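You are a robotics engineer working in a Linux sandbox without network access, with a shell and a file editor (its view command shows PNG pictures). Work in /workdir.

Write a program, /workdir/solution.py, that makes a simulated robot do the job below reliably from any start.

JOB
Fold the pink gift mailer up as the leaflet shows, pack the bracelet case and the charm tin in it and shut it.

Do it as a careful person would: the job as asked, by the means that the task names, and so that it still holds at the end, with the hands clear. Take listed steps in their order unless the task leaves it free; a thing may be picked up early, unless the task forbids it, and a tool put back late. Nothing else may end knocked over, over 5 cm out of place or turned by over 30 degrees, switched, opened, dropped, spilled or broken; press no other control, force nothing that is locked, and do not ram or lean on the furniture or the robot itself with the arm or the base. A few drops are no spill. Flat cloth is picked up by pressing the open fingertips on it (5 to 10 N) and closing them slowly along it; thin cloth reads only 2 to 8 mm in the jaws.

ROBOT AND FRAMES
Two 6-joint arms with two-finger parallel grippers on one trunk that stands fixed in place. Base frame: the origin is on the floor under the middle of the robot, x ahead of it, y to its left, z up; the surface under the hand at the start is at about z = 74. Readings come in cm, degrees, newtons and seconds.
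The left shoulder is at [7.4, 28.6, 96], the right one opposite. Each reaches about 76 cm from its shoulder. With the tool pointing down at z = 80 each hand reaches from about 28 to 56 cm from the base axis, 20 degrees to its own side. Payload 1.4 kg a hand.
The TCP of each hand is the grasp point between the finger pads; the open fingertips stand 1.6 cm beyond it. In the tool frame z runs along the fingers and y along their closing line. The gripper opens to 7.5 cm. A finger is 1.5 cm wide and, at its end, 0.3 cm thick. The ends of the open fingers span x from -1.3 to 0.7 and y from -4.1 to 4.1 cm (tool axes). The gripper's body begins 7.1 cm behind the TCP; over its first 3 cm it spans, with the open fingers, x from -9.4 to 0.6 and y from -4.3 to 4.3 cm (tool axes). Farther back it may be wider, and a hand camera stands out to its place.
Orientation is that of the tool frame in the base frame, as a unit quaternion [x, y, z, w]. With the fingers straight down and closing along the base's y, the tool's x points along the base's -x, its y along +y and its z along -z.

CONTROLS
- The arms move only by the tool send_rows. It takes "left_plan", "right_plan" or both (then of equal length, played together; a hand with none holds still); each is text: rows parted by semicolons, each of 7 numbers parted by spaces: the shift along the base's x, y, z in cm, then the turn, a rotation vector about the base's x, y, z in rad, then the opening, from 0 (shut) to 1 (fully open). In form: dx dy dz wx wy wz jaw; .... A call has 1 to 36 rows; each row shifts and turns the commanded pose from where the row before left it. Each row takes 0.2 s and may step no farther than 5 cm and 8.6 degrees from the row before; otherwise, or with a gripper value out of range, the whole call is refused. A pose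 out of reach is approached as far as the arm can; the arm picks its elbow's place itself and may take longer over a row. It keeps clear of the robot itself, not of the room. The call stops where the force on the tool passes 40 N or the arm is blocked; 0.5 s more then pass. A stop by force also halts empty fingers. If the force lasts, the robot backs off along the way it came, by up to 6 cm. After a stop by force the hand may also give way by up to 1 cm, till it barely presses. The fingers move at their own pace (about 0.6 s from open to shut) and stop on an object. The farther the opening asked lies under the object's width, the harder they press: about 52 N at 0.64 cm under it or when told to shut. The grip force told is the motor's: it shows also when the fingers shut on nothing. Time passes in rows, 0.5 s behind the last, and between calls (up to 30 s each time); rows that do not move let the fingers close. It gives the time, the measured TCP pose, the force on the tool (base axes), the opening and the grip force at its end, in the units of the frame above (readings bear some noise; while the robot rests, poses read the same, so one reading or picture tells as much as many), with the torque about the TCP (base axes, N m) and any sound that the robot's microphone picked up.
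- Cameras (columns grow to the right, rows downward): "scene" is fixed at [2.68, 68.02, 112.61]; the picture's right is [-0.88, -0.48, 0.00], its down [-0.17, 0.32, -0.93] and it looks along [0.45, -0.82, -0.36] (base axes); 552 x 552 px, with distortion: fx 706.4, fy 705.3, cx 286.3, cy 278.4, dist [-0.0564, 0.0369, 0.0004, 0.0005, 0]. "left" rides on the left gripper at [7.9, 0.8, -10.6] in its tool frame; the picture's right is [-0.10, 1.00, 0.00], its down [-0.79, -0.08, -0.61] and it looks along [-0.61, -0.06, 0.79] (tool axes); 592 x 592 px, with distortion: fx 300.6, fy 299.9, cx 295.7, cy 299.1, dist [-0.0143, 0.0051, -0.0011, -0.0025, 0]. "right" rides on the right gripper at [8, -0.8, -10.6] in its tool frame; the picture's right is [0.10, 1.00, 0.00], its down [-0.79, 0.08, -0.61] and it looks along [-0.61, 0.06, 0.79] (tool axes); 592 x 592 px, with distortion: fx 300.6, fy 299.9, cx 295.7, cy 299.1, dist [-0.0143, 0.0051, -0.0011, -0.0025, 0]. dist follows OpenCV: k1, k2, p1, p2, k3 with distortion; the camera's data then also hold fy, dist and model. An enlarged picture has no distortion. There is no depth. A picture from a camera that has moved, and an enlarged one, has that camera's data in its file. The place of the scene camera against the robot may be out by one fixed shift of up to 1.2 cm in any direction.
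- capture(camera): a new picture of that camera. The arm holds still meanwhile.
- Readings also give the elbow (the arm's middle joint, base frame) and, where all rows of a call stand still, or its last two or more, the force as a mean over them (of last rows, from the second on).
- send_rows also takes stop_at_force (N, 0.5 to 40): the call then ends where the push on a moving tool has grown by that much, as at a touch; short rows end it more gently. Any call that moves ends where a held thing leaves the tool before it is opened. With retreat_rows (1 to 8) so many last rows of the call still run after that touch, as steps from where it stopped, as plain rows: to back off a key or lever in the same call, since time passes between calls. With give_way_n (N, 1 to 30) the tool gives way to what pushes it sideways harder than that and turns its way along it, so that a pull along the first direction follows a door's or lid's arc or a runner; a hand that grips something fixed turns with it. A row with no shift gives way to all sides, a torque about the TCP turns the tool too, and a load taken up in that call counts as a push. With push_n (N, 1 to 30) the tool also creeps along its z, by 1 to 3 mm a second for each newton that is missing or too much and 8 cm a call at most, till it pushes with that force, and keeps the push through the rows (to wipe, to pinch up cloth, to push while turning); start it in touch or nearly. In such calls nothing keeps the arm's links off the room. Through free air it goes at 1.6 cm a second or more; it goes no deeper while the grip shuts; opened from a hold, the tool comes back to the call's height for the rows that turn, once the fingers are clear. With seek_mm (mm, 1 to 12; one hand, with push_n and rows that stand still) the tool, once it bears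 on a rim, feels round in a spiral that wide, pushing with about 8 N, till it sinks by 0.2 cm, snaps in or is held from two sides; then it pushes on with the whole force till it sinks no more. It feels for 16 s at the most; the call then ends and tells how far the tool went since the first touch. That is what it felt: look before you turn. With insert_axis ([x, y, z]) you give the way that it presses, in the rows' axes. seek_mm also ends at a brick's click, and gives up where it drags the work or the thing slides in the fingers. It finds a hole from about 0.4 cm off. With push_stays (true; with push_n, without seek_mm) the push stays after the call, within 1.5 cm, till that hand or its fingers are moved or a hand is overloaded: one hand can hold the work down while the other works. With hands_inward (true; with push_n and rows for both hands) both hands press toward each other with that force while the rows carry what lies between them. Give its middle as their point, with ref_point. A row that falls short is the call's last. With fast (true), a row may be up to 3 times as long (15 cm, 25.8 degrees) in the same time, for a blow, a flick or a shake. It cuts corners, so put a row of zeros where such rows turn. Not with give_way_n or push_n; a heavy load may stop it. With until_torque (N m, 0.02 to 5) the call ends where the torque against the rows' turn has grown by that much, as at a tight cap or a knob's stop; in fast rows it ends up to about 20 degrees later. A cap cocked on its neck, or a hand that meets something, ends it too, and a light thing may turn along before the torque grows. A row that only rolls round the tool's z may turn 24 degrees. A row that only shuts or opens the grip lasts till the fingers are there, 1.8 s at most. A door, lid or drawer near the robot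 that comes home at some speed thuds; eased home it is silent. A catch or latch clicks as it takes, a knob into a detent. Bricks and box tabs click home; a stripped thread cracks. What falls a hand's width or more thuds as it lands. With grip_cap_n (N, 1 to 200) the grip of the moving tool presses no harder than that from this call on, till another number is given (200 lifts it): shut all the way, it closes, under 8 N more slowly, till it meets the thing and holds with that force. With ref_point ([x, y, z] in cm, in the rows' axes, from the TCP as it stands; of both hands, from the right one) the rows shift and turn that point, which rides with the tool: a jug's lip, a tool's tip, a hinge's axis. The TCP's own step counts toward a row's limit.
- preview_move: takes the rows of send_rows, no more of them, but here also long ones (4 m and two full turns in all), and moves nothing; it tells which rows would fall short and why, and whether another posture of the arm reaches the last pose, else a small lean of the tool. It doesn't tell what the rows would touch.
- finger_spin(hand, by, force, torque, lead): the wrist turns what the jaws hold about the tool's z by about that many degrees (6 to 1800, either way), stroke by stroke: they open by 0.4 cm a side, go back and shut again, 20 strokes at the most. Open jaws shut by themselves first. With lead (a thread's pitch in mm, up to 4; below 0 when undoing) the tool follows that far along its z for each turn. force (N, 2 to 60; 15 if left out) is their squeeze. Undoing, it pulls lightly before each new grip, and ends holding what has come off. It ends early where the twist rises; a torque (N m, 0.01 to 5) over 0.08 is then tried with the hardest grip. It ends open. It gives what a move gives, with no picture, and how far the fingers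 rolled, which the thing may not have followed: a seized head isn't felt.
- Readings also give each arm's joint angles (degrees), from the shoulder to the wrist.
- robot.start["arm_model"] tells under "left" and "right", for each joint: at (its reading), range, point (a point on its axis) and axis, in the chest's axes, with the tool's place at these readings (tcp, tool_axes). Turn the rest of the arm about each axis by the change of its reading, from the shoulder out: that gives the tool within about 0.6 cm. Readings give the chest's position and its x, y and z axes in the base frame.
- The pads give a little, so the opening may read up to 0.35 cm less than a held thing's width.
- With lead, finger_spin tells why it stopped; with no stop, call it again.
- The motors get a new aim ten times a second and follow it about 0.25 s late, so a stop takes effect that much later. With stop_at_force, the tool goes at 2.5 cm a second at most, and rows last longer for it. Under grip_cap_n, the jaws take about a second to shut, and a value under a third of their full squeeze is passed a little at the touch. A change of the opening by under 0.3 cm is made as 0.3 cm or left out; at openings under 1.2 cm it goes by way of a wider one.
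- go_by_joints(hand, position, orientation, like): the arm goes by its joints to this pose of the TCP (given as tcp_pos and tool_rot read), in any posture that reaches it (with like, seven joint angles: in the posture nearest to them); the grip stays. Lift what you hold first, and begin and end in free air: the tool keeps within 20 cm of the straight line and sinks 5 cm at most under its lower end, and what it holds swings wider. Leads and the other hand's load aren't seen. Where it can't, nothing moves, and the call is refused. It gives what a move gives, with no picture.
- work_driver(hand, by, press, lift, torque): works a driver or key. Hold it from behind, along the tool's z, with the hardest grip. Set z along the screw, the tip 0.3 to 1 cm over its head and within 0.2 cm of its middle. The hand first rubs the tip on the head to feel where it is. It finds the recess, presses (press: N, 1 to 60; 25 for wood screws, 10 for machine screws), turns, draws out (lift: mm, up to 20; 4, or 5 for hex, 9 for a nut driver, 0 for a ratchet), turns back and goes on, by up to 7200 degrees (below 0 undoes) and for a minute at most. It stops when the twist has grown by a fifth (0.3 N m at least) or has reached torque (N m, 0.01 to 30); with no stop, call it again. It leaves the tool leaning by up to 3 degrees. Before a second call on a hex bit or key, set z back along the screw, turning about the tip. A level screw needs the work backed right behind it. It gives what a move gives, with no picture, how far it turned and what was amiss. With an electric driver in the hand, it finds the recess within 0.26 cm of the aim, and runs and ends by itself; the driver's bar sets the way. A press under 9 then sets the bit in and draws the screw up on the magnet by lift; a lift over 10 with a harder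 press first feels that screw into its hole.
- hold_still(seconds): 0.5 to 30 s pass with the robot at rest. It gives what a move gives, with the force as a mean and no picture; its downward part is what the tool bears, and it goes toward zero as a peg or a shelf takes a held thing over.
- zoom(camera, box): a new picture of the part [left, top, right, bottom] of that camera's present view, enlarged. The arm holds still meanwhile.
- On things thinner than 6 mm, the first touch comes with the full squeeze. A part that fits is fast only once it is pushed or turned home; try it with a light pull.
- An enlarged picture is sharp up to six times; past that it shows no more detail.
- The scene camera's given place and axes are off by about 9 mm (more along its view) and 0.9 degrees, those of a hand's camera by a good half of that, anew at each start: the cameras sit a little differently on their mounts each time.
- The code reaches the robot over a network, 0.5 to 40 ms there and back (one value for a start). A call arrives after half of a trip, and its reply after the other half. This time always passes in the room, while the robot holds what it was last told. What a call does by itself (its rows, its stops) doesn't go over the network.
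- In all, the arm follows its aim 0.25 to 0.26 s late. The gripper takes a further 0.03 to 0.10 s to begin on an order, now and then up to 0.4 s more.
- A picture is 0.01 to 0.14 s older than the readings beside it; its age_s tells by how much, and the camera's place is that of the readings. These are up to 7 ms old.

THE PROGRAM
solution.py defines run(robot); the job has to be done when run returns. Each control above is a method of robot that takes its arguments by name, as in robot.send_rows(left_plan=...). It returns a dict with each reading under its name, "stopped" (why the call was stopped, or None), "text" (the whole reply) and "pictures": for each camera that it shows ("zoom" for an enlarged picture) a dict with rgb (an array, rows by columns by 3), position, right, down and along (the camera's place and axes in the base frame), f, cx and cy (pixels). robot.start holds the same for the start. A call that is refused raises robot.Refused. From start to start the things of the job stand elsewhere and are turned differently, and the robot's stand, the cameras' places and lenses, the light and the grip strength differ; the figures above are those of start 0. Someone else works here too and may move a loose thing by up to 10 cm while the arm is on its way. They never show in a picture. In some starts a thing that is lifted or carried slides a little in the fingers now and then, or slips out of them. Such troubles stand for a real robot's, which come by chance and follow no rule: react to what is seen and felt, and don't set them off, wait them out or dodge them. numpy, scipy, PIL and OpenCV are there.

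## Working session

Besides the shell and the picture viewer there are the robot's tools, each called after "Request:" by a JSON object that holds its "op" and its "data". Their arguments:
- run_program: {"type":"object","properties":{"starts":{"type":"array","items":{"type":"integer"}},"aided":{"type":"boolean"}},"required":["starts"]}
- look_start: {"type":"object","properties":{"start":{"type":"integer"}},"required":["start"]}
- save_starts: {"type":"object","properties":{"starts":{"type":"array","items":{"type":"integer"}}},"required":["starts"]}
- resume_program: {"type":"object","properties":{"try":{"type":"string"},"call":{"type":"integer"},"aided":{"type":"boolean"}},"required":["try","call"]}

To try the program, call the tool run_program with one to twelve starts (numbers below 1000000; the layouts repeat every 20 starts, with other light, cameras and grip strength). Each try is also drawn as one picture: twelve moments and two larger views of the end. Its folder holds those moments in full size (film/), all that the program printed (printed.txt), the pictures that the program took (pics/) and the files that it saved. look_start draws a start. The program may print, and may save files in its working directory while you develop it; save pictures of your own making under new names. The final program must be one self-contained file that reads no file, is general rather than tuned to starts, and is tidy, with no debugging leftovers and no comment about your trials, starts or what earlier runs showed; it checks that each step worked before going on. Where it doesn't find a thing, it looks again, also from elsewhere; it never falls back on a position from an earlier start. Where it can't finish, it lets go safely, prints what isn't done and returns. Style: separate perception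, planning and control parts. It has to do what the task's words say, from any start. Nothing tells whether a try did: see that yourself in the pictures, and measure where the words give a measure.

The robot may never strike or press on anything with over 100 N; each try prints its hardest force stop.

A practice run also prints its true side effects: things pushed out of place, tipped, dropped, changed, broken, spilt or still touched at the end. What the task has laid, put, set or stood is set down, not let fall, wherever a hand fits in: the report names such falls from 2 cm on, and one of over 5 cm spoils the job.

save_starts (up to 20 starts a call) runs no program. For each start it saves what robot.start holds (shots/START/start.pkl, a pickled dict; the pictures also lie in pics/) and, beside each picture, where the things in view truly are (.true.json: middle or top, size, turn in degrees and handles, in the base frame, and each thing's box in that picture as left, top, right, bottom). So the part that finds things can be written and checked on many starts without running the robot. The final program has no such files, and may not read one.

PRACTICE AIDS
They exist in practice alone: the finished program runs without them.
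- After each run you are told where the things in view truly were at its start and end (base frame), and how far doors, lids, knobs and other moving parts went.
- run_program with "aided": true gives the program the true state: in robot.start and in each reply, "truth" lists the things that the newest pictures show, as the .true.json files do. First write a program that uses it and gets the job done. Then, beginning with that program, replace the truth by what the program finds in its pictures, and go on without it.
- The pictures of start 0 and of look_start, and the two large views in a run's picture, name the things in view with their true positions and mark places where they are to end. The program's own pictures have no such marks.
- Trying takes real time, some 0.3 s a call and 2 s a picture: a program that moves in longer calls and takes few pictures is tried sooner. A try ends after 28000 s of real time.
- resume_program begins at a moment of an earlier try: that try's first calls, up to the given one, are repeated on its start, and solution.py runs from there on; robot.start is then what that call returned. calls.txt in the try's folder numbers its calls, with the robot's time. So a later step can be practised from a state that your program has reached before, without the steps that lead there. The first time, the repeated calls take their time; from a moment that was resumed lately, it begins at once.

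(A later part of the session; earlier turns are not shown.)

```bash
cd /workdir; ls; ls src dev; wc -l src/*.py dev/*.py; cat solution.py
```

```text
dev
pics
runs
shots
solution.py
src
start0
dev:
__pycache__
armerr.py
cam0.py
clear.py
fitbody.py
fitclear.py
fitclear2.py
fitclear3.py
flat0.py
geo.py
harness.py
last.sh
layouts.py
lib0.py
meas.py
mock.py
mont.py
reach.py
stiff.py
tips0.py

src:
a_head.py
b_geometry.py
c_perception.py
d_control.py
e_planning.py
   19 src/a_head.py
  185 src/b_geometry.py
  273 src/c_perception.py
  172 src/d_control.py
  214 src/e_planning.py
   31 dev/armerr.py
   17 dev/cam0.py
   24 dev/clear.py
   14 dev/fitbody.py
   37 dev/fitclear.py
   13 dev/fitclear2.py
   25 dev/fitclear3.py
   65 dev/flat0.py
   20 dev/geo.py
   89 dev/harness.py
   23 dev/layouts.py
   94 dev/lib0.py
   17 dev/meas.py
   53 dev/mock.py
   12 dev/mont.py
   21 dev/reach.py
    9 dev/stiff.py
   26 dev/tips0.py
 1453 total
import sys,re; sys.path.insert(0,'/workdir/dev')
from harness import *
def run(robot):
    j,c,r=job_from(robot,'/workdir/runs/026_start14/ck_ears.pkl')
    def look(t): c.picture('scene'); sync(c); show(c,t)
    look('start')
    j.come_over('left',j.at((0,21,9),0,52,90,0)); look('start')
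    j.hold_down('right',0,-4,90,28,-90,17); show(c,'hold','right'); look('held')
    j.roll_front('left'); j.rise('right'); look('end')
    checkpoint(j,c,'front')
```

```bash
cd /workdir; cat src/a_head.py src/b_geometry.py src/d_control.py
```

```text
"""Fold a roll-end gift mailer with two arms, pack two things in it and shut it.

Parts: geometry (mailer and arm models), perception (one estimate of the arms'
errors and the mailer's state, fed by pictures), control (moves in true
coordinates) and planning (the folding steps).  Units: cm and degrees.
"""
import cv2
import numpy as np
from scipy.ndimage import map_coordinates
from scipy.spatial.transform import Rotation

HANDS = ("left", "right")
TABLE = 74.0
EX, EY, EZ = np.eye(3)


class Trouble(Exception):
    """A step cannot be carried out or did not work."""


# =============================================================================
# Geometry
# =============================================================================

def vec(*values):
    return np.array(values, float)


def unit(v):
    return v / (np.linalg.norm(v, axis=-1, keepdims=True) + 1e-12)


def turn(axis, degrees):
    """Rotation matrix about a unit axis."""
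    return cv2.Rodrigues(np.asarray(axis, float) * np.radians(degrees))[0]


def turn_vector(rotation):
    """Rotation vector of a matrix, in radians."""
    return Rotation.from_matrix(rotation).as_rotvec()


def sin(degrees):
    return np.sin(np.radians(degrees))


def cos(degrees):
    return np.cos(np.radians(degrees))


def wrap(degrees, period=360.0):
    return (degrees + period / 2) % period - period / 2


def frame(rotation=None, position=(0, 0, 0)):
    out = np.eye(4)
    if rotation is not None:
        out[:3, :3] = rotation
    out[:3, 3] = position
    return out


def small_frame(shift, degrees, about=np.zeros(3)):
    """A shift and a turn (rotation vector in degrees) about a point."""
    rotation = turn(degrees, 1.0)
    return frame(rotation, about + shift - rotation @ about)


def invert(pose):
    return frame(pose[:3, :3].T, -pose[:3, :3].T @ pose[:3, 3])


def carry(pose, points):
    return np.asarray(points, float) @ pose[:3, :3].T + pose[:3, 3]


def square_up(matrix):
    u, _, vt = np.linalg.svd(matrix)
    return u @ vt


# ---- The mailer --------------------------------------------------------------
# Mailer axes: origin in the middle of the floor panel's thickness, x toward the
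# far side wall, y toward the front wall, z up.  Outlines are those of the flat blank.

CARD = 0.3
SIDE_X, END_Y, WALL, EAR_Y = 8.65, 7.65, 5.72, 7.33
ROLL_Y, INNER_Y, INNER_END = 13.35, 14.02, 19.49
LID_Y, FLAP_Y, FLAP_END, WING_X = -13.37, -27.67, -32.45, 8.2


def both_halves(half):
    return half + [(-x, y) for x, y in reversed(half)]


class Panel:
    def __init__(self, parent, pivot, axis, outline, holes=()):
        self.parent = parent
        self.pivot = vec(*pivot, 0)
        self.axis = np.asarray(axis, float)
        points = np.array(outline, np.float32)
        self.outline = points if cv2.contourArea(points, True) > 0 else points[::-1].copy()
        self.holes = [np.array(h, np.float32) for h in holes]


def make_panels():
    slot = [(3.05, 6.73), (3.05, 7.16), (6.65, 7.16), (6.65, 6.73)]
    panels = {
        "floor": Panel(None, (0, 0), EX, both_halves([(SIDE_X, -END_Y), (SIDE_X, END_Y)]),
                       [slot, [(-x, y) for x, y in reversed(slot)]]),
        "front": Panel("floor", (0, END_Y), EX, both_halves([(8.75, END_Y), (8.75, ROLL_Y)])),
        "roll": Panel("front", (0, ROLL_Y), EX, both_halves([(8.45, ROLL_Y), (8.45, INNER_Y)])),
        "inner": Panel("roll", (0, INNER_Y), EX, both_halves(
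            [(8.45, INNER_Y), (8.2, INNER_END), (6.55, INNER_END), (6.45, 19.79),
             (3.15, 19.79), (3.05, INNER_END)])),
        "back": Panel("floor", (0, -END_Y), -EX, both_halves([(SIDE_X, LID_Y), (SIDE_X, -END_Y)])),
        "lid": Panel("back", (0, LID_Y), -EX, both_halves([(WING_X, FLAP_Y), (WING_X, LID_Y)])),
        "flap": Panel("lid", (0, FLAP_Y), -EX, both_halves([(6.57, FLAP_END), (7.68, FLAP_Y)])),
    }
    ear = [(8.97, EAR_Y), (14.2, EAR_Y), (14.2, 11.3), (13.1, 13.25), (8.97, 13.25)]
    wing = [(WING_X, -26.93), (13.1, -24.97), (13.1, -19.25), (12.2, -17.45), (11.2, -15.95),
            (10.2, -14.8), (9.2, -14.12), (WING_X, -13.9)]
    for name, s in (("far", 1), ("near", -1)):
        side = [(SIDE_X, -EAR_Y), (14.38, -EAR_Y), (14.38, EAR_Y), (SIDE_X, EAR_Y)]
        panels[name + " side"] = Panel("floor", (s * SIDE_X, 0), -s * EY, [(s * x, y) for x, y in side])
        for end, e in (("front", 1), ("back", -1)):
            panels[f"{name} {end} ear"] = Panel(name + " side", (0, e * EAR_Y), e * EX,
                                                [(s * x, e * y) for x, y in ear])
        panels[name + " wing"] = Panel("lid", (s * WING_X, 0), -s * EY, [(s * x, y) for x, y in wing])
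    return panels


PANELS = make_panels()
HINGES = [name for name in PANELS if name != "floor"]
SIDES = {1: "far", -1: "near"}


def hinge_chain(name):
    """The hinges between the floor and a panel."""
    return [] if name == "floor" else hinge_chain(PANELS[name].parent) + [name]


def panel_frames(floor, angles):
    """For each panel, the pose that takes flat-blank points to their folded place."""
    frames = {"floor": floor}
    for name in HINGES:
        panel = PANELS[name]
        frames[name] = frames[panel.parent] @ small_frame(0.0, panel.axis * angles[name], panel.pivot)
    return frames


# ---- The arms ----------------------------------------------------------------

JOINTS = [0, 1, 3, 4, 5, 6]
FINGERS_DOWN = np.diag([-1.0, 1.0, -1.0])
TIP = vec(0.15, 0, 1.6)


class Arm:
    """Kinematics of one arm as its motors read it."""

    def __init__(self, model, chest):
        self.rest = np.array(model["at"], float)[JOINTS]
        self.limits = np.array(model["range"], float)[JOINTS]
        self.points = np.array(model["point"], float)[JOINTS] + chest
        self.axes = unit(np.array(model["axis"], float)[JOINTS])
        self.tool = frame(square_up(np.array(model["tool_axes"]).T), np.array(model["tcp"]) + chest)

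    def chain(self, joints):
        """The tool's pose, and a point on and the direction of each joint's axis."""
        pose, points, axes = np.eye(4), [], []
        for point, axis, change in zip(self.points, self.axes, joints - self.rest):
            points.append(carry(pose, point))
            axes.append(pose[:3, :3] @ axis)
            pose = pose @ small_frame(0.0, axis * change, point)
        return pose @ self.tool, np.array(points), np.array(axes)

    def solve(self, goal, seed, margin=1.5):
        """Joint angles for a tool pose, and by how much they miss it."""
        joints = np.array(seed, float)
        for _ in range(40):
            pose, points, axes = self.chain(joints)
            miss = np.r_[goal[:3, 3] - pose[:3, 3], 15 * turn_vector(goal[:3, :3] @ pose[:3, :3].T)]
            if np.linalg.norm(miss) < 0.01:
                break
            jacobian = np.vstack([np.cross(axes, pose[:3, 3] - points).T, 15 * axes.T])
            step = np.degrees(jacobian.T @ np.linalg.solve(jacobian @ jacobian.T + 0.5 * np.eye(6), miss))
            step *= min(1.0, 25 / np.abs(step).max())
            moved = np.clip(joints + step, self.limits[:, 0] + margin, self.limits[:, 1] - margin)
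            if np.abs(moved - joints).max() < 0.002:
                break
            joints = moved
        return joints, np.linalg.norm(miss)

    def gravity(self, joints):
        """Rough torque of the links' weight on each joint, N m."""
        pose, points, axes = self.chain(joints)
        centres = [(points[1] + points[2]) / 2, (points[2] + points[3]) / 2, points[4],
                   0.7 * points[5] + 0.3 * pose[:3, 3]]
        torque = np.zeros(6)
        for centre, mass, last in zip(centres, (1.5, 1.0, 0.7, 0.9), (2, 3, 4, 6)):
            torque[:last] += (np.cross(centre - points[:last], -0.0981 * mass * EZ) * axes[:last]).sum(1)
        return torque


# =============================================================================
# Control
# =============================================================================

JAW = 7.5
SERVO_GIVE = 1 / vec(5.2, 5.2, 5.2, 0.35, 0.35, 0.35)    # degrees per N m


class Station:
    """A place on a hand's way: the true pose, the opening, and the force exerted at the tool point ref."""

    def __init__(self, pose, jaw=None, push=(0, 0, 0), ref=TIP):
        self.pose, self.jaw, self.push, self.ref = pose, jaw, np.asarray(push, float), np.asarray(ref, float)

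    @property
    def point(self):
        return carry(self.pose, self.ref)

    def shifted(self, shift):
        return Station(frame(None, shift) @ self.pose, self.jaw, self.push, self.ref)

    def toward(self, other, share):
        rotation = turn(np.degrees(turn_vector(other.pose[:3, :3] @ self.pose[:3, :3].T)), share) @ self.pose[:3, :3]
        ref = (1 - share) * self.ref + share * other.ref
        point = (1 - share) * self.point + share * other.point
        return Station(frame(rotation, point - rotation @ ref), (1 - share) * self.jaw + share * other.jaw,
                       (1 - share) * self.push + share * other.push, ref)


class Control:
    """Moves the hands to true poses, by way of the estimate of the arms' errors."""

    def __init__(self, robot):
        self.robot = robot
        self.reading = robot.start
        chest = np.array(robot.start["chest position"], float)
        self.arms = {h: Arm(robot.start["arm_model"][h], chest) for h in HANDS}
        self.estimate = Estimate(self.arms)
        self.sent, self.aimed, self.station = {}, {}, {}
        for hand in HANDS:
            self.rebase(hand, min(JAW, round(self.opening(hand), 1)))

    # ---- readings

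    def read_pose(self, hand):
        return frame(Rotation.from_quat(self.reading[hand + "_tool_rot"]).as_matrix(),
                     self.reading[hand + "_tcp_pos"])

    def joints(self, hand):
        return np.array(self.reading[hand + "_joint angles"], float)[JOINTS]

    def opening(self, hand):
        return self.reading[hand + "_grip_width"]

    def force(self, hand):
        return np.array(self.reading.get(hand + "_mean force", self.reading[hand + "_force"]), float)

    def pose(self, hand):
        """Where the tool truly is."""
        return self.estimate.correction(hand, self.joints(hand)) @ self.read_pose(hand)

    def picture(self, camera, box=None):
        if box is None:
            data = self.robot.capture(camera=camera)["pictures"][camera]
        else:
            data = self.robot.zoom(camera=camera, box=[int(v) for v in box])["pictures"]["zoom"]
        if camera == "scene":
            return Picture(data, camera)
        return Picture(data, camera, self.joints(camera), self.read_pose(camera))

    # ---- from stations to rows

    def rebase(self, hand, jaw):
        """Takes the place where the hand stands as the place where it is told to be."""
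        self.sent[hand], self.aimed[hand] = self.read_pose(hand), self.joints(hand)
        self.station[hand] = Station(self.pose(hand), jaw)

    def joints_for(self, hand, station, seed):
        """The joint aims that bring the tool to a station with its force, and the miss."""
        arm = self.arms[hand]
        for _ in range(3):
            offsets, shoulder = self.estimate.arm_errors(hand, seed)
            goal = invert(shoulder) @ station.pose
            true, _ = arm.solve(goal, seed + offsets, margin=-8)
            seed, change = true - offsets, np.abs(true - offsets - seed).max()
            if change < 4:
                break
        pose, points, axes = arm.chain(true)
        torque = np.cross(axes, carry(pose, station.ref) - points) @ station.push / 100
        joints = seed + torque * (SERVO_GIVE + self.estimate.sag(hand))
        allowed = np.clip(joints, arm.limits[:, 0] + 1.5, arm.limits[:, 1] - 1.5)
        reached = arm.chain(true + allowed - joints)[0]
        miss = np.r_[goal[:3, 3] - reached[:3, 3], 15 * turn_vector(goal[:3, :3] @ reached[:3, :3].T)]
        return allowed, np.linalg.norm(miss)

    def reaches(self, hand, station):
        return self.joints_for(hand, station, self.aimed[hand])[1] < 0.1

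    def rows(self, hand, stations, step):
        """Stations and joint aims, row by row, along straight lines."""
        out, last, joints = [], self.station[hand], self.aimed[hand]
        for station in stations:
            station = Station(station.pose, last.jaw if station.jaw is None else station.jaw, station.push, station.ref)
            way = np.linalg.norm(carry(last.pose, station.ref) - station.point)
            angle = np.degrees(np.linalg.norm(turn_vector(station.pose[:3, :3] @ last.pose[:3, :3].T)))
            push = np.linalg.norm(station.push - last.push)
            count = int(np.ceil(max(way / step, angle / min(7.0, 2 + 3 * step), push / 8, 1e-6)))
            for k in range(1, count + 1):
                between = last.toward(station, k / count)
                joints, miss = self.joints_for(hand, between, joints)
                if miss > 0.3:
                    raise Trouble(f"the {hand} hand cannot reach along its path")
                out.append((between, joints))
            last = station
        return out

    def play(self, paths, **options):
        """Sends rows for one or both hands."""
        length = max(len(path) for path in paths.values())
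        for first in range(0, length, 36):
            plans = {}
            for hand, path in paths.items():
                text = []
                for k in range(first, min(first + 36, length)):
                    self.station[hand], self.aimed[hand] = path[min(k, len(path) - 1)]
                    pose, last = self.arms[hand].chain(self.aimed[hand])[0], self.sent[hand]
                    row = [*(pose[:3, 3] - last[:3, 3]), *turn_vector(pose[:3, :3] @ last[:3, :3].T),
                           np.clip(self.station[hand].jaw / JAW, 0, 1)]
                    text.append(" ".join(f"{v:.5f}" for v in row))
                    self.sent[hand] = pose
                plans[hand + "_plan"] = "; ".join(text)
            self.reading = self.robot.send_rows(**plans, **options)
            fault = self.reading["stopped"] or next((k for k in self.reading if "out of reach" in k), None)
            if fault:
                for hand in paths:
                    self.rebase(hand, self.station[hand].jaw)
                raise Trouble(f"a move was cut short: {fault}")

    def move(self, hand, *stations, step=3.0, rest=0, **options):
        path = self.rows(hand, stations, step)
        self.play({hand: path + path[-1:] * rest}, **options)

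    def swing(self, **stations):
        """Takes hands through free air by their joints."""
        paths = {}
        for hand, station in stations.items():
            start = self.aimed[hand]
            goal, miss = self.joints_for(hand, station, start)
            if miss > 0.3:
                raise Trouble(f"the {hand} hand cannot reach its place")
            station = Station(station.pose, self.station[hand].jaw if station.jaw is None else station.jaw, ref=station.ref)
            count = int(np.ceil(max((np.abs(goal - start) / (3, 3, 4, 5, 5, 5)).max(), 1)))
            paths[hand] = [(station, start + (goal - start) * k / count) for k in range(1, count + 1)]
        self.play(paths)

    def grip(self, hand, jaw, rows=5, **options):
        now = self.station[hand]
        self.play({hand: [(Station(now.pose, jaw, now.push, now.ref), self.aimed[hand])] * rows}, **options)

    def wait(self, seconds):
        self.reading = self.robot.hold_still(seconds=seconds)

    def bear_down(self, hand, station, lift=0.4):
        """Presses with a station's downward push; returns how far over the station that takes the aim."""
        for _ in range(8):
            self.move(hand, station.shifted(lift * EZ), step=1.0, rest=1)
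            excess = self.force(hand)[2] + station.push[2]
            if abs(excess) < 2.5:
                break
            lift += np.clip(excess / 35, -0.3, 0.4)
        return lift
```

```bash
cd /workdir; cat src/e_planning.py; cat dev/harness.py; cat dev/last.sh
```

```text
# =============================================================================
# Planning
# =============================================================================

OWN = {"left": 1, "right": -1}
OTHER = {"left": "right", "right": "left"}
SETTING_TIME = 8.0


def tool_pose(point, heading, lean=0.0, toward=0.0, ref=TIP):
    """The tool with its point ref at a place, turned by heading and leaning toward a bearing."""
    rotation = turn(vec(-sin(toward), cos(toward), 0), lean) @ turn(EZ, heading) @ FINGERS_DOWN
    return frame(rotation, np.asarray(point, float) - rotation @ ref)


def fingertip(side, gap):
    """The tool point at the end of one finger."""
    return TIP + (0, side * (gap / 2 + 0.12), 0)


class Crease:
    """The place where a panel that lies on the table is worked: on its hinge, facing out by a bearing."""

    def __init__(self, x, y, bearing, width):
        self.origin, self.bearing, self.width = vec(x, y, 0), bearing, width
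        self.out = vec(cos(bearing), sin(bearing), 0)

    def point(self, out, up):
        return self.origin + out * self.out + up * EZ


class Job:
    def __init__(self, robot):
        self.control = Control(robot)
        self.estimate = self.control.estimate

    # ---- places and ways

    def at(self, point, heading, lean=0.0, toward=0.0, jaw=None, push=(0, 0, 0), ref=TIP):
        """A station in the mailer's axes, with heights from the table."""
        x, y, _, _, _, yaw = self.estimate.mean[Estimate.POSE]
        base = frame(turn(EZ, yaw), (x, y, TABLE))
        return Station(base @ tool_pose(point, heading, lean, toward, ref), jaw, base[:3, :3] @ vec(*push), ref)

    def travel_height(self):
        """A height at which the fingertips clear the mailer as it stands."""
        frames = self.estimate.frames()
        return 3.0 + max(carry(frames[name], np.c_[panel.outline, np.zeros(len(panel.outline))])[:, 2].max()
                         for name, panel in PANELS.items())

    def raised(self, hand, station, height):
        """A station lifted to a height, and leant toward the shoulder if it is out of reach there."""
        point = vec(*station.point[:2], max(height, station.point[2]))
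        axis = unit(np.cross(EZ, self.control.arms[hand].points[0] - point))
        for lean in (0, 8, 16, 24):
            rotation = turn(axis, lean) @ station.pose[:3, :3]
            leant = Station(frame(rotation, point - rotation @ station.ref), station.jaw, ref=station.ref)
            if self.control.reaches(hand, leant):
                break
        return leant

    def rise(self, hand, height=None):
        now, height = self.control.station[hand], height or self.travel_height()
        if now.point[2] < height - 0.5:
            self.control.move(hand, self.raised(hand, now, height))

    def come_over(self, hand, station, height=None):
        height = height or self.travel_height()
        self.rise(hand, height)
        self.control.swing(**{hand: self.raised(hand, station, height)})

    def park(self, hand):
        self.rise(hand, self.travel_height() + 3)
        self.control.swing(**{hand: Station(tool_pose((28, OWN[hand] * 36, TABLE + 18), -OWN[hand] * 20))})

    def hold_down(self, hand, x, y, heading, lean, toward, force=20):
        def press(height, push=0):
            return self.at((x, y, height), heading, lean, toward, 0, (0, 0, -push))

        self.come_over(hand, press(2))
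        self.control.move(hand, press(1.2))
        self.control.bear_down(hand, press(CARD, force))

    # ---- folds

    def lift_edge(self, hand, crease, heading, roll_to=36):
        """Bends a flat panel up: one fingertip pins its parent while the other pad carries its edge."""
        control = self.control
        inset = (JAW - crease.width) * 0.65
        inner = -np.sign(vec(-sin(heading), cos(heading), 0) @ crease.out)

        def pinch(roll, gap, press, jaw, height=0.0):
            return self.at(crease.point(-inset, CARD + height), heading, roll, crease.bearing + 180,
                           jaw, (0, 0, -press), fingertip(inner, gap))

        def edge(angle):
            return vec(inset - 0.12 + crease.width * cos(angle) + 0.15 * sin(angle),
                       crease.width * sin(angle) - 0.15 * cos(angle) - 0.15)

        first = -3
        offset = edge(0) @ vec(-sin(first), cos(first))
        path = []
        for angle in range(0, 90, 4):
            gap = np.sqrt(edge(angle) @ edge(angle) - offset ** 2)
            roll = np.degrees(np.arctan2(*edge(angle)[::-1]) - np.arctan2(offset, gap))
            if roll > roll_to:
                break
            path += [pinch(roll, gap, 24, gap - 1.2)] * (1 if path else 4)
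            last = roll, gap
        self.come_over(hand, pinch(first, JAW, 0, JAW))
        control.move(hand, pinch(first, JAW, 0, JAW, 1.2))
        control.move(hand, pinch(first, JAW, 24, JAW), step=0.8)
        control.move(hand, *path, step=0.8, grip_cap_n=12)
        control.wait(6)
        self.note("lifted", hand)
        control.move(hand, pinch(*last, 24, JAW), pinch(last[0] - 5, JAW, 10, JAW), pinch(12, JAW, 5, JAW),
                     pinch(10, JAW, 0, JAW, 3), step=0.8)

    def fold_over(self, hand, crease, heading, lean, toward, start):
        """Carries a lifted panel over to the end of its hinge's travel and lets the crease set."""
        control, width = self.control, crease.width

        def finger(out, up, push=(0, 0)):
            return self.at(crease.point(out, up), heading, lean, toward, 0, push[0] * crease.out + push[1] * EZ)

        def on_edge(angle):
            return finger(width * cos(angle) + 0.45, max(width * sin(angle) - 1.0, 0.5), (angle / 20 - 5, 2))

        def on_face(angle, force=0):
            radius = width - 0.9
            return finger(radius * cos(angle) + 0.4 * sin(angle), 0.15 + radius * sin(angle) - 0.4 * cos(angle),
                          (-force * sin(angle), force * cos(angle)))

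        self.come_over(hand, finger(width + 1.5, 3))
        control.move(hand, finger(width + 1.5, 2), grip_cap_n=200)
        control.move(hand, finger(width + 1.2, 0.6), finger(width * cos(start) + 0.5, 0.6),
                     *[on_edge(a) for a in np.arange(start, 60, 10)], step=0.6)
        self.note("edge", hand)
        control.move(hand, *[on_face(a, 3) for a in (70, 80, 90, 100, 110, 120, 130, 137)], step=1.5)
        control.wait(SETTING_TIME)
        self.note("over", hand)
        control.move(hand, *[on_face(a) for a in (130, 120, 110, 100, 90, 80)], finger(3, width - 0.9), step=1.5)

    def grip_side(self, hand, side, y):
        """Takes a standing side wall by its top edge and keeps it nearly upright."""
        def grip(angle, jaw):
            station = self.at((side * (SIDE_X + 3.0 / np.tan(np.radians(angle))), y, 3.2), -OWN[hand] * 90, 35,
                              OWN[hand] * 90, jaw)
            tilt = small_frame(0.0, self.estimate.floor[:3, 1] * side * 4, station.point)
            return Station(tilt @ station.pose, jaw)

        angle = self.estimate.angles[SIDES[side] + " side"]
        self.come_over(hand, grip(angle, 4))
        self.control.move(hand, grip(angle, 4), step=2, grip_cap_n=30)
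        self.control.move(hand, grip(86, 0), rest=5)

    def let_go(self, hand, jaw=4):
        self.control.grip(hand, jaw, rows=3)
        self.rise(hand)

    def fold_ear(self, hand, side, end):
        """Sweeps an ear in to the end of its hinge's travel and lets the crease set."""
        control = self.control
        height, radius = 2.5, 4.8
        hinge = vec(side * (SIDE_X + 0.15), end * EAR_Y, height)

        def finger(angle, force=0.0, clear=0.7):
            along, normal = vec(-side * sin(angle), end * cos(angle), 0), vec(side * cos(angle), end * sin(angle), 0)
            return self.at(hinge + radius * along + clear * normal, -end * 90, 38, end * 90, 0, -force * normal)

        self.come_over(hand, finger(0, clear=2.6))
        control.move(hand, finger(0, clear=2.6))
        for angles in ((0, 15, 30, 45), (60, 75, 90), (105, 120, 135)):
            control.move(hand, *[finger(a, a / 70) for a in angles], step=1.0)
            self.note(f"sweep {angles[-1]}", hand)
        control.wait(SETTING_TIME)
        self.note("held", hand)
        control.move(hand, *[finger(a) for a in (120, 100, 80, 60)], step=1.5)

    def roll_front(self, hand):
        """Raises the front wall, rolls its inner wall over the ears and pinches the tabs home."""
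        control = self.control

        def finger(y, z, lean, gap=0.0, squeeze=0.0):
            return self.at((0, y, z), 0, lean, 90, gap - squeeze, ref=fingertip(-1, gap))

        def shaped(front, bend, squeeze=0.0):
            """One finger on the inner wall, the other behind the front wall."""
            slope = front + bend
            lean, radius = np.interp(slope, (140, 180, 270), (48, 32, 0)), np.interp(slope, (140, 200), (4.6, 3.6))
            spot = (5.7 * vec(cos(front), sin(front)) + 0.67 * vec(cos(front + bend / 2), sin(front + bend / 2))
                    + radius * vec(cos(slope), sin(slope)) + 0.3 * vec(sin(slope), -cos(slope)))
            normal = vec(sin(front), -cos(front))
            gap = (0.3 - spot @ normal) / (vec(cos(lean), -sin(lean)) @ normal) - 0.24
            gap = np.interp(slope, (85, 110, 135, 155), (0, gap + 0.8, gap + 0.8, gap))
            return finger(*(spot + (END_Y, CARD / 2)), lean, np.clip(gap, 0, JAW), squeeze)

        self.come_over(hand, finger(21.5, 2, 48))
        control.move(hand, finger(21.5, 2, 48), grip_cap_n=40)
        control.move(hand, finger(20.5, 0.5, 48), finger(18.8, 0.5, 48), finger(18.0, 1.6, 48), step=0.6)
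        self.note("under", hand)
        for shapes in (((20, 22), (35, 38)), ((48, 55), (56, 75)), ((60, 95),), ((62, 110),), ((62, 120),), ((63, 130),), ((64, 140),), ((70, 138),),
                       ((76, 140),), ((80, 148),), ((84, 158),), ((87, 168),), ((90, 180),)):
            control.move(hand, *[shaped(*s) for s in shapes], step=0.7)
            self.note(f"roll {shapes[-1]}", hand)
        control.move(hand, shaped(90, 180, 0.8), rest=5)
        self.note("pinch", hand)
        control.wait(3)
        self.let_go(hand, 3)
        self.note("free", hand)

    def note(self, tag, hand):
        show(self.control, tag + str(self.control.force(OTHER[hand]).round()), hand)
import sys, glob, pickle, os, time, traceback
import numpy as np
np.set_printoptions(precision=2, suppress=True, linewidth=200)
for f in sorted(glob.glob('/workdir/src/*.py')): exec(compile(open(f).read(), f, 'exec'), globals())
TN={'left side':'far side','right side':'near side','left front ear':'far front ear','right front ear':'near front ear','left back ear':'far back ear','right back ear':'near back ear','front wall':'front','wall top':'roll','inner wall':'inner','back wall':'back','lid':'lid','lid flap':'flap','left lid wing':'far wing','right lid wing':'near wing'}
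SH={'far side':'fS','near side':'nS','far front ear':'fFE','near front ear':'nFE','far back ear':'fBE','near back ear':'nBE','front':'F','roll':'R','inner':'I','back':'B','lid':'L','flap':'Fl','far wing':'fW','near wing':'nW'}
LOG=None
def log(*a):
    global LOG
    if LOG is None: LOG=open('log.txt','w')
    print(*a,file=LOG,flush=True)
class Spy:
    """Wraps the robot: counts calls, keeps the truth, logs sounds."""
    def __init__(s,r): s.r=r; s.start=r.start; s.Refused=r.Refused; s.n=0; s.T={}; s.fresh=set(); s.note(r.start); s.t=0
    def note(s,o):
        s.fresh=set()
        for t in o.get('truth',[]):
            n=t['name'].replace('pink gift mailer ',''); n=TN.get(n,n); s.T[n]=t; s.fresh.add(n)
        s.t=o.get('t',getattr(s,'t',0))
    def __getattr__(s,k):
        f=getattr(s.r,k)
        def g(**kw):
            o=f(**kw); s.n+=1; s.note(o)
            if o.get('stopped'): log('  STOP',s.n,o['stopped'][:90],o['left_force'],o['right_force'])
            for l in o['text'].split('\n'):
                if any(w in l for w in ('sound','short','heard','click','reach','thud')): log('  TEXT',s.n,l[:260])
            return o
        return g
    def ang(s): return {h:s.T[h]['now'] for h in HINGES if h in s.T}
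    def box(s):
        m=s.T['pink gift mailer']; return np.array(m['centre']),(m['yaw']%360)-180
    def line(s,only=None):
        if 'pink gift mailer' not in s.T: return ''
        c,y=s.box(); b='box %.1f %.1f %.1f y%.0f t%.0f | '%(*c,y,s.T['pink gift mailer']['tilt']); k=np.r_[c,y/4,s.T['pink gift mailer']['tilt']/4]
        if np.abs(k-s.__dict__.get('lastbox',0)).max()<0.15: b='| '
        else: s.lastbox=k
        return b+' '.join('%s=%.0f%s'%(SH[h],a,'' if h in s.fresh else '?') for h,a in s.ang().items() if abs(a-s.__dict__.setdefault('seen',{}).get(h,0))>0.9 and not s.seen.update({h:a}))
REC=[]
def show(c,tag,*hands):
    out=''
    REC.append(dict(tag=tag,reading={k:v for k,v in c.reading.items() if k not in('pictures','truth','text')},aimed=dict(c.aimed))); pickle.dump((REC,c.arms),open('rec.pkl','wb'))
    for h in hands:
        B=invert(c.estimate.floor); st=c.station[h]; p=carry(B@c.pose(h),st.ref); a=carry(B,st.point); out+=' %s%s lag%s F%s'%(h[0],(p+(0,0,0.15)).round(1),(p-a).round(1),(B[:3,:3]@c.force(h)).round(0))+(' w%.2f g%.0f'%(c.opening(h),c.reading[h+'_grasp_force']) if c.opening(h)>0.1 else '')
    log('#%d %s'%(c.robot.n,tag),out,c.robot.line())
def checkpoint(obj,c,name):
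    """Saves the program's state at the present call, for resume_program."""
    r=c.robot; c.robot=None
    try: pickle.dump(dict(obj=obj,n=r.n,T=r.T),open(f'ck_{name}.pkl','wb'))
    finally: c.robot=r
    log('CHECKPOINT',name,'call',r.n)
def restore(robot,path):
    d=pickle.load(open(path,'rb')); r=Spy(robot); r.n=d['n']; r.T={**d['T'],**r.T}; o=d['obj']; c=getattr(o,'control',o); c.robot=r
    if not hasattr(c,'station'): c.station={h:Station(c.estimate.correction(h,c.aimed[h])@c.sent[h],c.jaw[h]*7.5) for h in HANDS}
    return o,r
def tool(at,heading,lean=0,toward=0,ref=TIP):
    R=turn(vec(-sin(toward),cos(toward),0),lean)@turn(EZ,heading)@FINGERS_DOWN
    return frame(R,np.asarray(at,float)-R@ref)
def M(c,at,heading,lean=0,toward=0,ref=TIP,jaw=None,push=(0,0,0)):
    """Station given in mailer axes, z from the table."""
    x,y,_,_,_,yaw=c.estimate.mean[c.estimate.POSE]
    return Station(frame(turn(EZ,yaw),(x,y,TABLE))@tool(at,heading,lean,toward,ref),jaw,turn(EZ,yaw)@np.array(push,float),ref)
def sync(c):
    cen,yaw=c.robot.box(); e=c.estimate; e.mean[54:56]=cen[:2]; e.mean[59]=yaw
def both(c,step=3.0,rest=0,**kw):
    opts={k:kw.pop(k) for k in list(kw) if k not in HANDS}
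    paths={h:c.rows(h,ps,step) for h,ps in kw.items()}
    return c.play({h:p+p[-1:]*rest for h,p in paths.items()},**opts)
def job_from(robot,path):
    o,r=restore(robot,path)
    if isinstance(o,Control):
        j=Job.__new__(Job); j.control=o; j.estimate=o.estimate; o=j
    return o,o.control,r
def sync(c):
    r=c.robot; cen,yaw=r.box(); e=c.estimate; e.mean[54:56]=cen[:2]
    if abs(wrap(e.mean[59]-yaw))>0.7: e.mean[59]=yaw
    for h,a in r.ang().items(): e.mean[e.index(h)]=a

TRACK=[]
_play=Control.play
def _spy_play(self,paths,**kw):
    last={h:self.aimed[h] for h in paths}
    sl=self.__dict__.setdefault('dev_slack',{h:np.zeros(6) for h in HANDS})
    for h,p in paths.items():
        for st,q in p: sl[h]=np.clip(sl[h]+(q-last[h])/0.6,-1,1); last[h]=q
    _play(self,paths,**kw)
    who=traceback.extract_stack()[-3].name
    for h in paths: TRACK.append((h,who,self.aimed[h],sl[h].copy(),self.joints(h),self.arms[h].gravity(self.joints(h)),self.force(h)))
    pickle.dump(TRACK,open('track.pkl','wb'))
Control.play=_spy_play
#!/bin/bash
cd /workdir; d=$(ls -d runs/* | sort -t/ -k2 -n | tail -1); echo $d; tail -${1:-60} $d/log.txt; tail -8 $d/printed.txt | cut -c1-300
```

Request:
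{"op": "resume_program", "data": {"try": "026_start14", "call": 142, "aided": true}}

```text
start 14: the program crashed; ended at 317 s after 23 calls; force stops 1, the hardest at 41 N; side effects: gift mailer is still touched; gift mailer inner is still touched; picture: runs/030_start14/film.png
truly, at the start (base frame, cm): pink gift mailer middle [38.2, 3.9, 74.1], turned 177.0 degrees; bracelet case middle [41.8, -40.7, 74.9], turned 24.0 degrees; pink gift mailer inside top [38.2, 3.7, 74.3], turned 177.0 degrees; charm tin middle [38.3, 33.7, 74.8], turned -66.0 degrees; pink gift mailer wall top middle [38.8, 17.6, 74.1], turned to -0.0 degrees (shut 90.0, open 0.0); pink gift mailer front wall middle [38.7, 14.4, 74.1], turned to -0.0 degrees (shut 90.0, open 0.0); pink gift mailer inner wall middle [38.9, 20.7, 74.1], turned to -0.0 degrees (shut 90.0, open 0.0); pink gift mailer right front ear middle [27.2, 14.6, 74.1], turned to -0.0 degrees (shut 90.0, open 0.0); pink gift mailer left front ear middle [50.1, 13.6, 74.1], turned to -0.0 degrees (shut 90.0, open 0.0); pink gift mailer right lid wing middle [26.8, -16.5, 74.1], turned to 0.0 degrees (shut 90.0, open 0.0); pink gift mailer right side middle [26.7, 4.4, 74.1], turned to -0.0 degrees (shut 90.0, open 0.0); pink gift mailer lid middle [37.2, -16.6, 74.1], turned to 0.0 degrees (shut 90.0, open 0.0); pink gift mailer right back ear middle [26.2, -5.9, 74.1], turned to 0.0 degrees (shut 90.0, open 0.0); pink gift mailer back wall middle [37.7, -6.7, 74.1], turned to -0.0 degrees (shut 90.0, open 0.0); pink gift mailer lid flap middle [36.8, -26.2, 74.1], turned to 0.0 degrees (shut 90.0, open 0.0); pink gift mailer left side middle [49.7, 3.3, 74.1], turned to -0.0 degrees (shut 90.0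, open 0.0)
truly, at the end (base frame, cm): pink gift mailer middle [39.4, 3.5, 74.1], turned 179.0 degrees; bracelet case middle [41.8, -40.7, 74.9], turned 24.0 degrees; pink gift mailer inside top [39.4, 3.4, 74.3], turned 179.0 degrees; charm tin middle [38.3, 33.7, 74.8], turned -66.0 degrees; pink gift mailer wall top middle [39.6, 10.5, 80.0], turned to 52.9 degrees (shut 90.0, open 0.0); pink gift mailer inner wall middle [39.5, 7.4, 80.6], turned to 24.2 degrees (shut 90.0, open 0.0); pink gift mailer front wall middle [39.6, 11.0, 77.0], turned to 94.4 degrees (shut 90.0, open 0.0); pink gift mailer back wall middle [39.1, -7.0, 74.1], turned to 0.1 degrees (shut 90.0, open 0.0); pink gift mailer right back ear middle [32.9, -4.0, 77.5], turned to 81.8 degrees (shut 90.0, open 0.0); pink gift mailer left back ear middle [45.5, -4.3, 77.5], turned to 83.0 degrees (shut 90.0, open 0.0); pink gift mailer right front ear middle [32.8, 9.6, 77.4], turned to 120.2 degrees (shut 90.0, open 0.0); pink gift mailer left front ear middle [46.1, 9.4, 77.4], turned to 117.4 degrees (shut 90.0, open 0.0); pink gift mailer right side middle [30.2, 3.8, 77.0], turned to 78.8 degrees (shut 90.0, open 0.0); pink gift mailer left side middle [48.6, 3.3, 77.0], turned to 79.6 degrees (shut 90.0, open 0.0); pink gift mailer lid middle [38.9, -17.0, 74.2], turned to -0.1 degrees (shut 90.0, open 0.0); pink gift mailer right lid wing middle [28.5, -17.0, 74.2], turned to 0.3 degrees (shut 90.0, open 0.0)
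truly, parts that move: pink gift mailer wall top turns from 90 (shut) to 0 (open) degrees: -0 at the start, -0 to 52.9 on the way, 52.9 at the end; pink gift mailer front wall turns from 90 (shut) to 0 (open) degrees: -0 at the start, -0 to 94.9 on the way, 94.4 at the end; pink gift mailer inner wall turns from 90 (shut) to 0 (open) degrees: -0 at the start, -0 to 24.7 on the way, 24.2 at the end; pink gift mailer right front ear turns from 90 (shut) to 0 (open) degrees: -0 at the start, -0 to 120.2 on the way, 120.2 at the end; pink gift mailer left front ear turns from 90 (shut) to 0 (open) degrees: -0 at the start, -0 to 117.4 on the way, 117.4 at the end; pink gift mailer right lid wing turns from 90 (shut) to 0 (open) degrees: 0 at the start, 0 to 0.3 on the way, 0.3 at the end; pink gift mailer right side turns from 90 (shut) to 0 (open) degrees: -0 at the start, -0 to 79.7 on the way, 78.8 at the end; pink gift mailer lid turns from 90 (shut) to 0 (open) degrees: 0 at the start, -0.1 to 0 on the way, -0.1 at the end
Traceback (most recent call last):
  File "solution.py", line 9, in run
    j.roll_front('left'); j.rise('right'); look('end')
    ~~~~~~~~~~~~^^^^^^^^
  File "/workdir/src/e_planning.py", line 205, in roll_front
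    control.move(hand, *[shaped(*s) for s in shapes], step=0.7)
    ~~~~~~~~~~~~^^^^^^^^^^^^^^^^^^^^^^^^^^^^^^^^^^^^^^^^^^^^^^^
  File "/workdir/src/d_control.py", line 142, in move
    self.play({hand: path + path[-1:] * rest}, **options)
    ~~~~~~~~~^^^^^^^^^^^^^^^^^^^^^^^^^^^^^^^^^^^^^^^^^^^^
  File "/workdir/dev/harness.py", line 85, in _spy_play
    _play(self,paths,**kw)
    ~~~~~^^^^^^^^^^^^^^^^^
  File "/workdir/src/d_control.py", line 138, in play
    raise Trouble(f"a move was cut short: {fault}")
harness.Trouble: a move was cut short: stopped in row 2 (left hand): the force on the tool passed its limit at 41 N (the readings are from after the stop); the commanded pose is now the measured one
```

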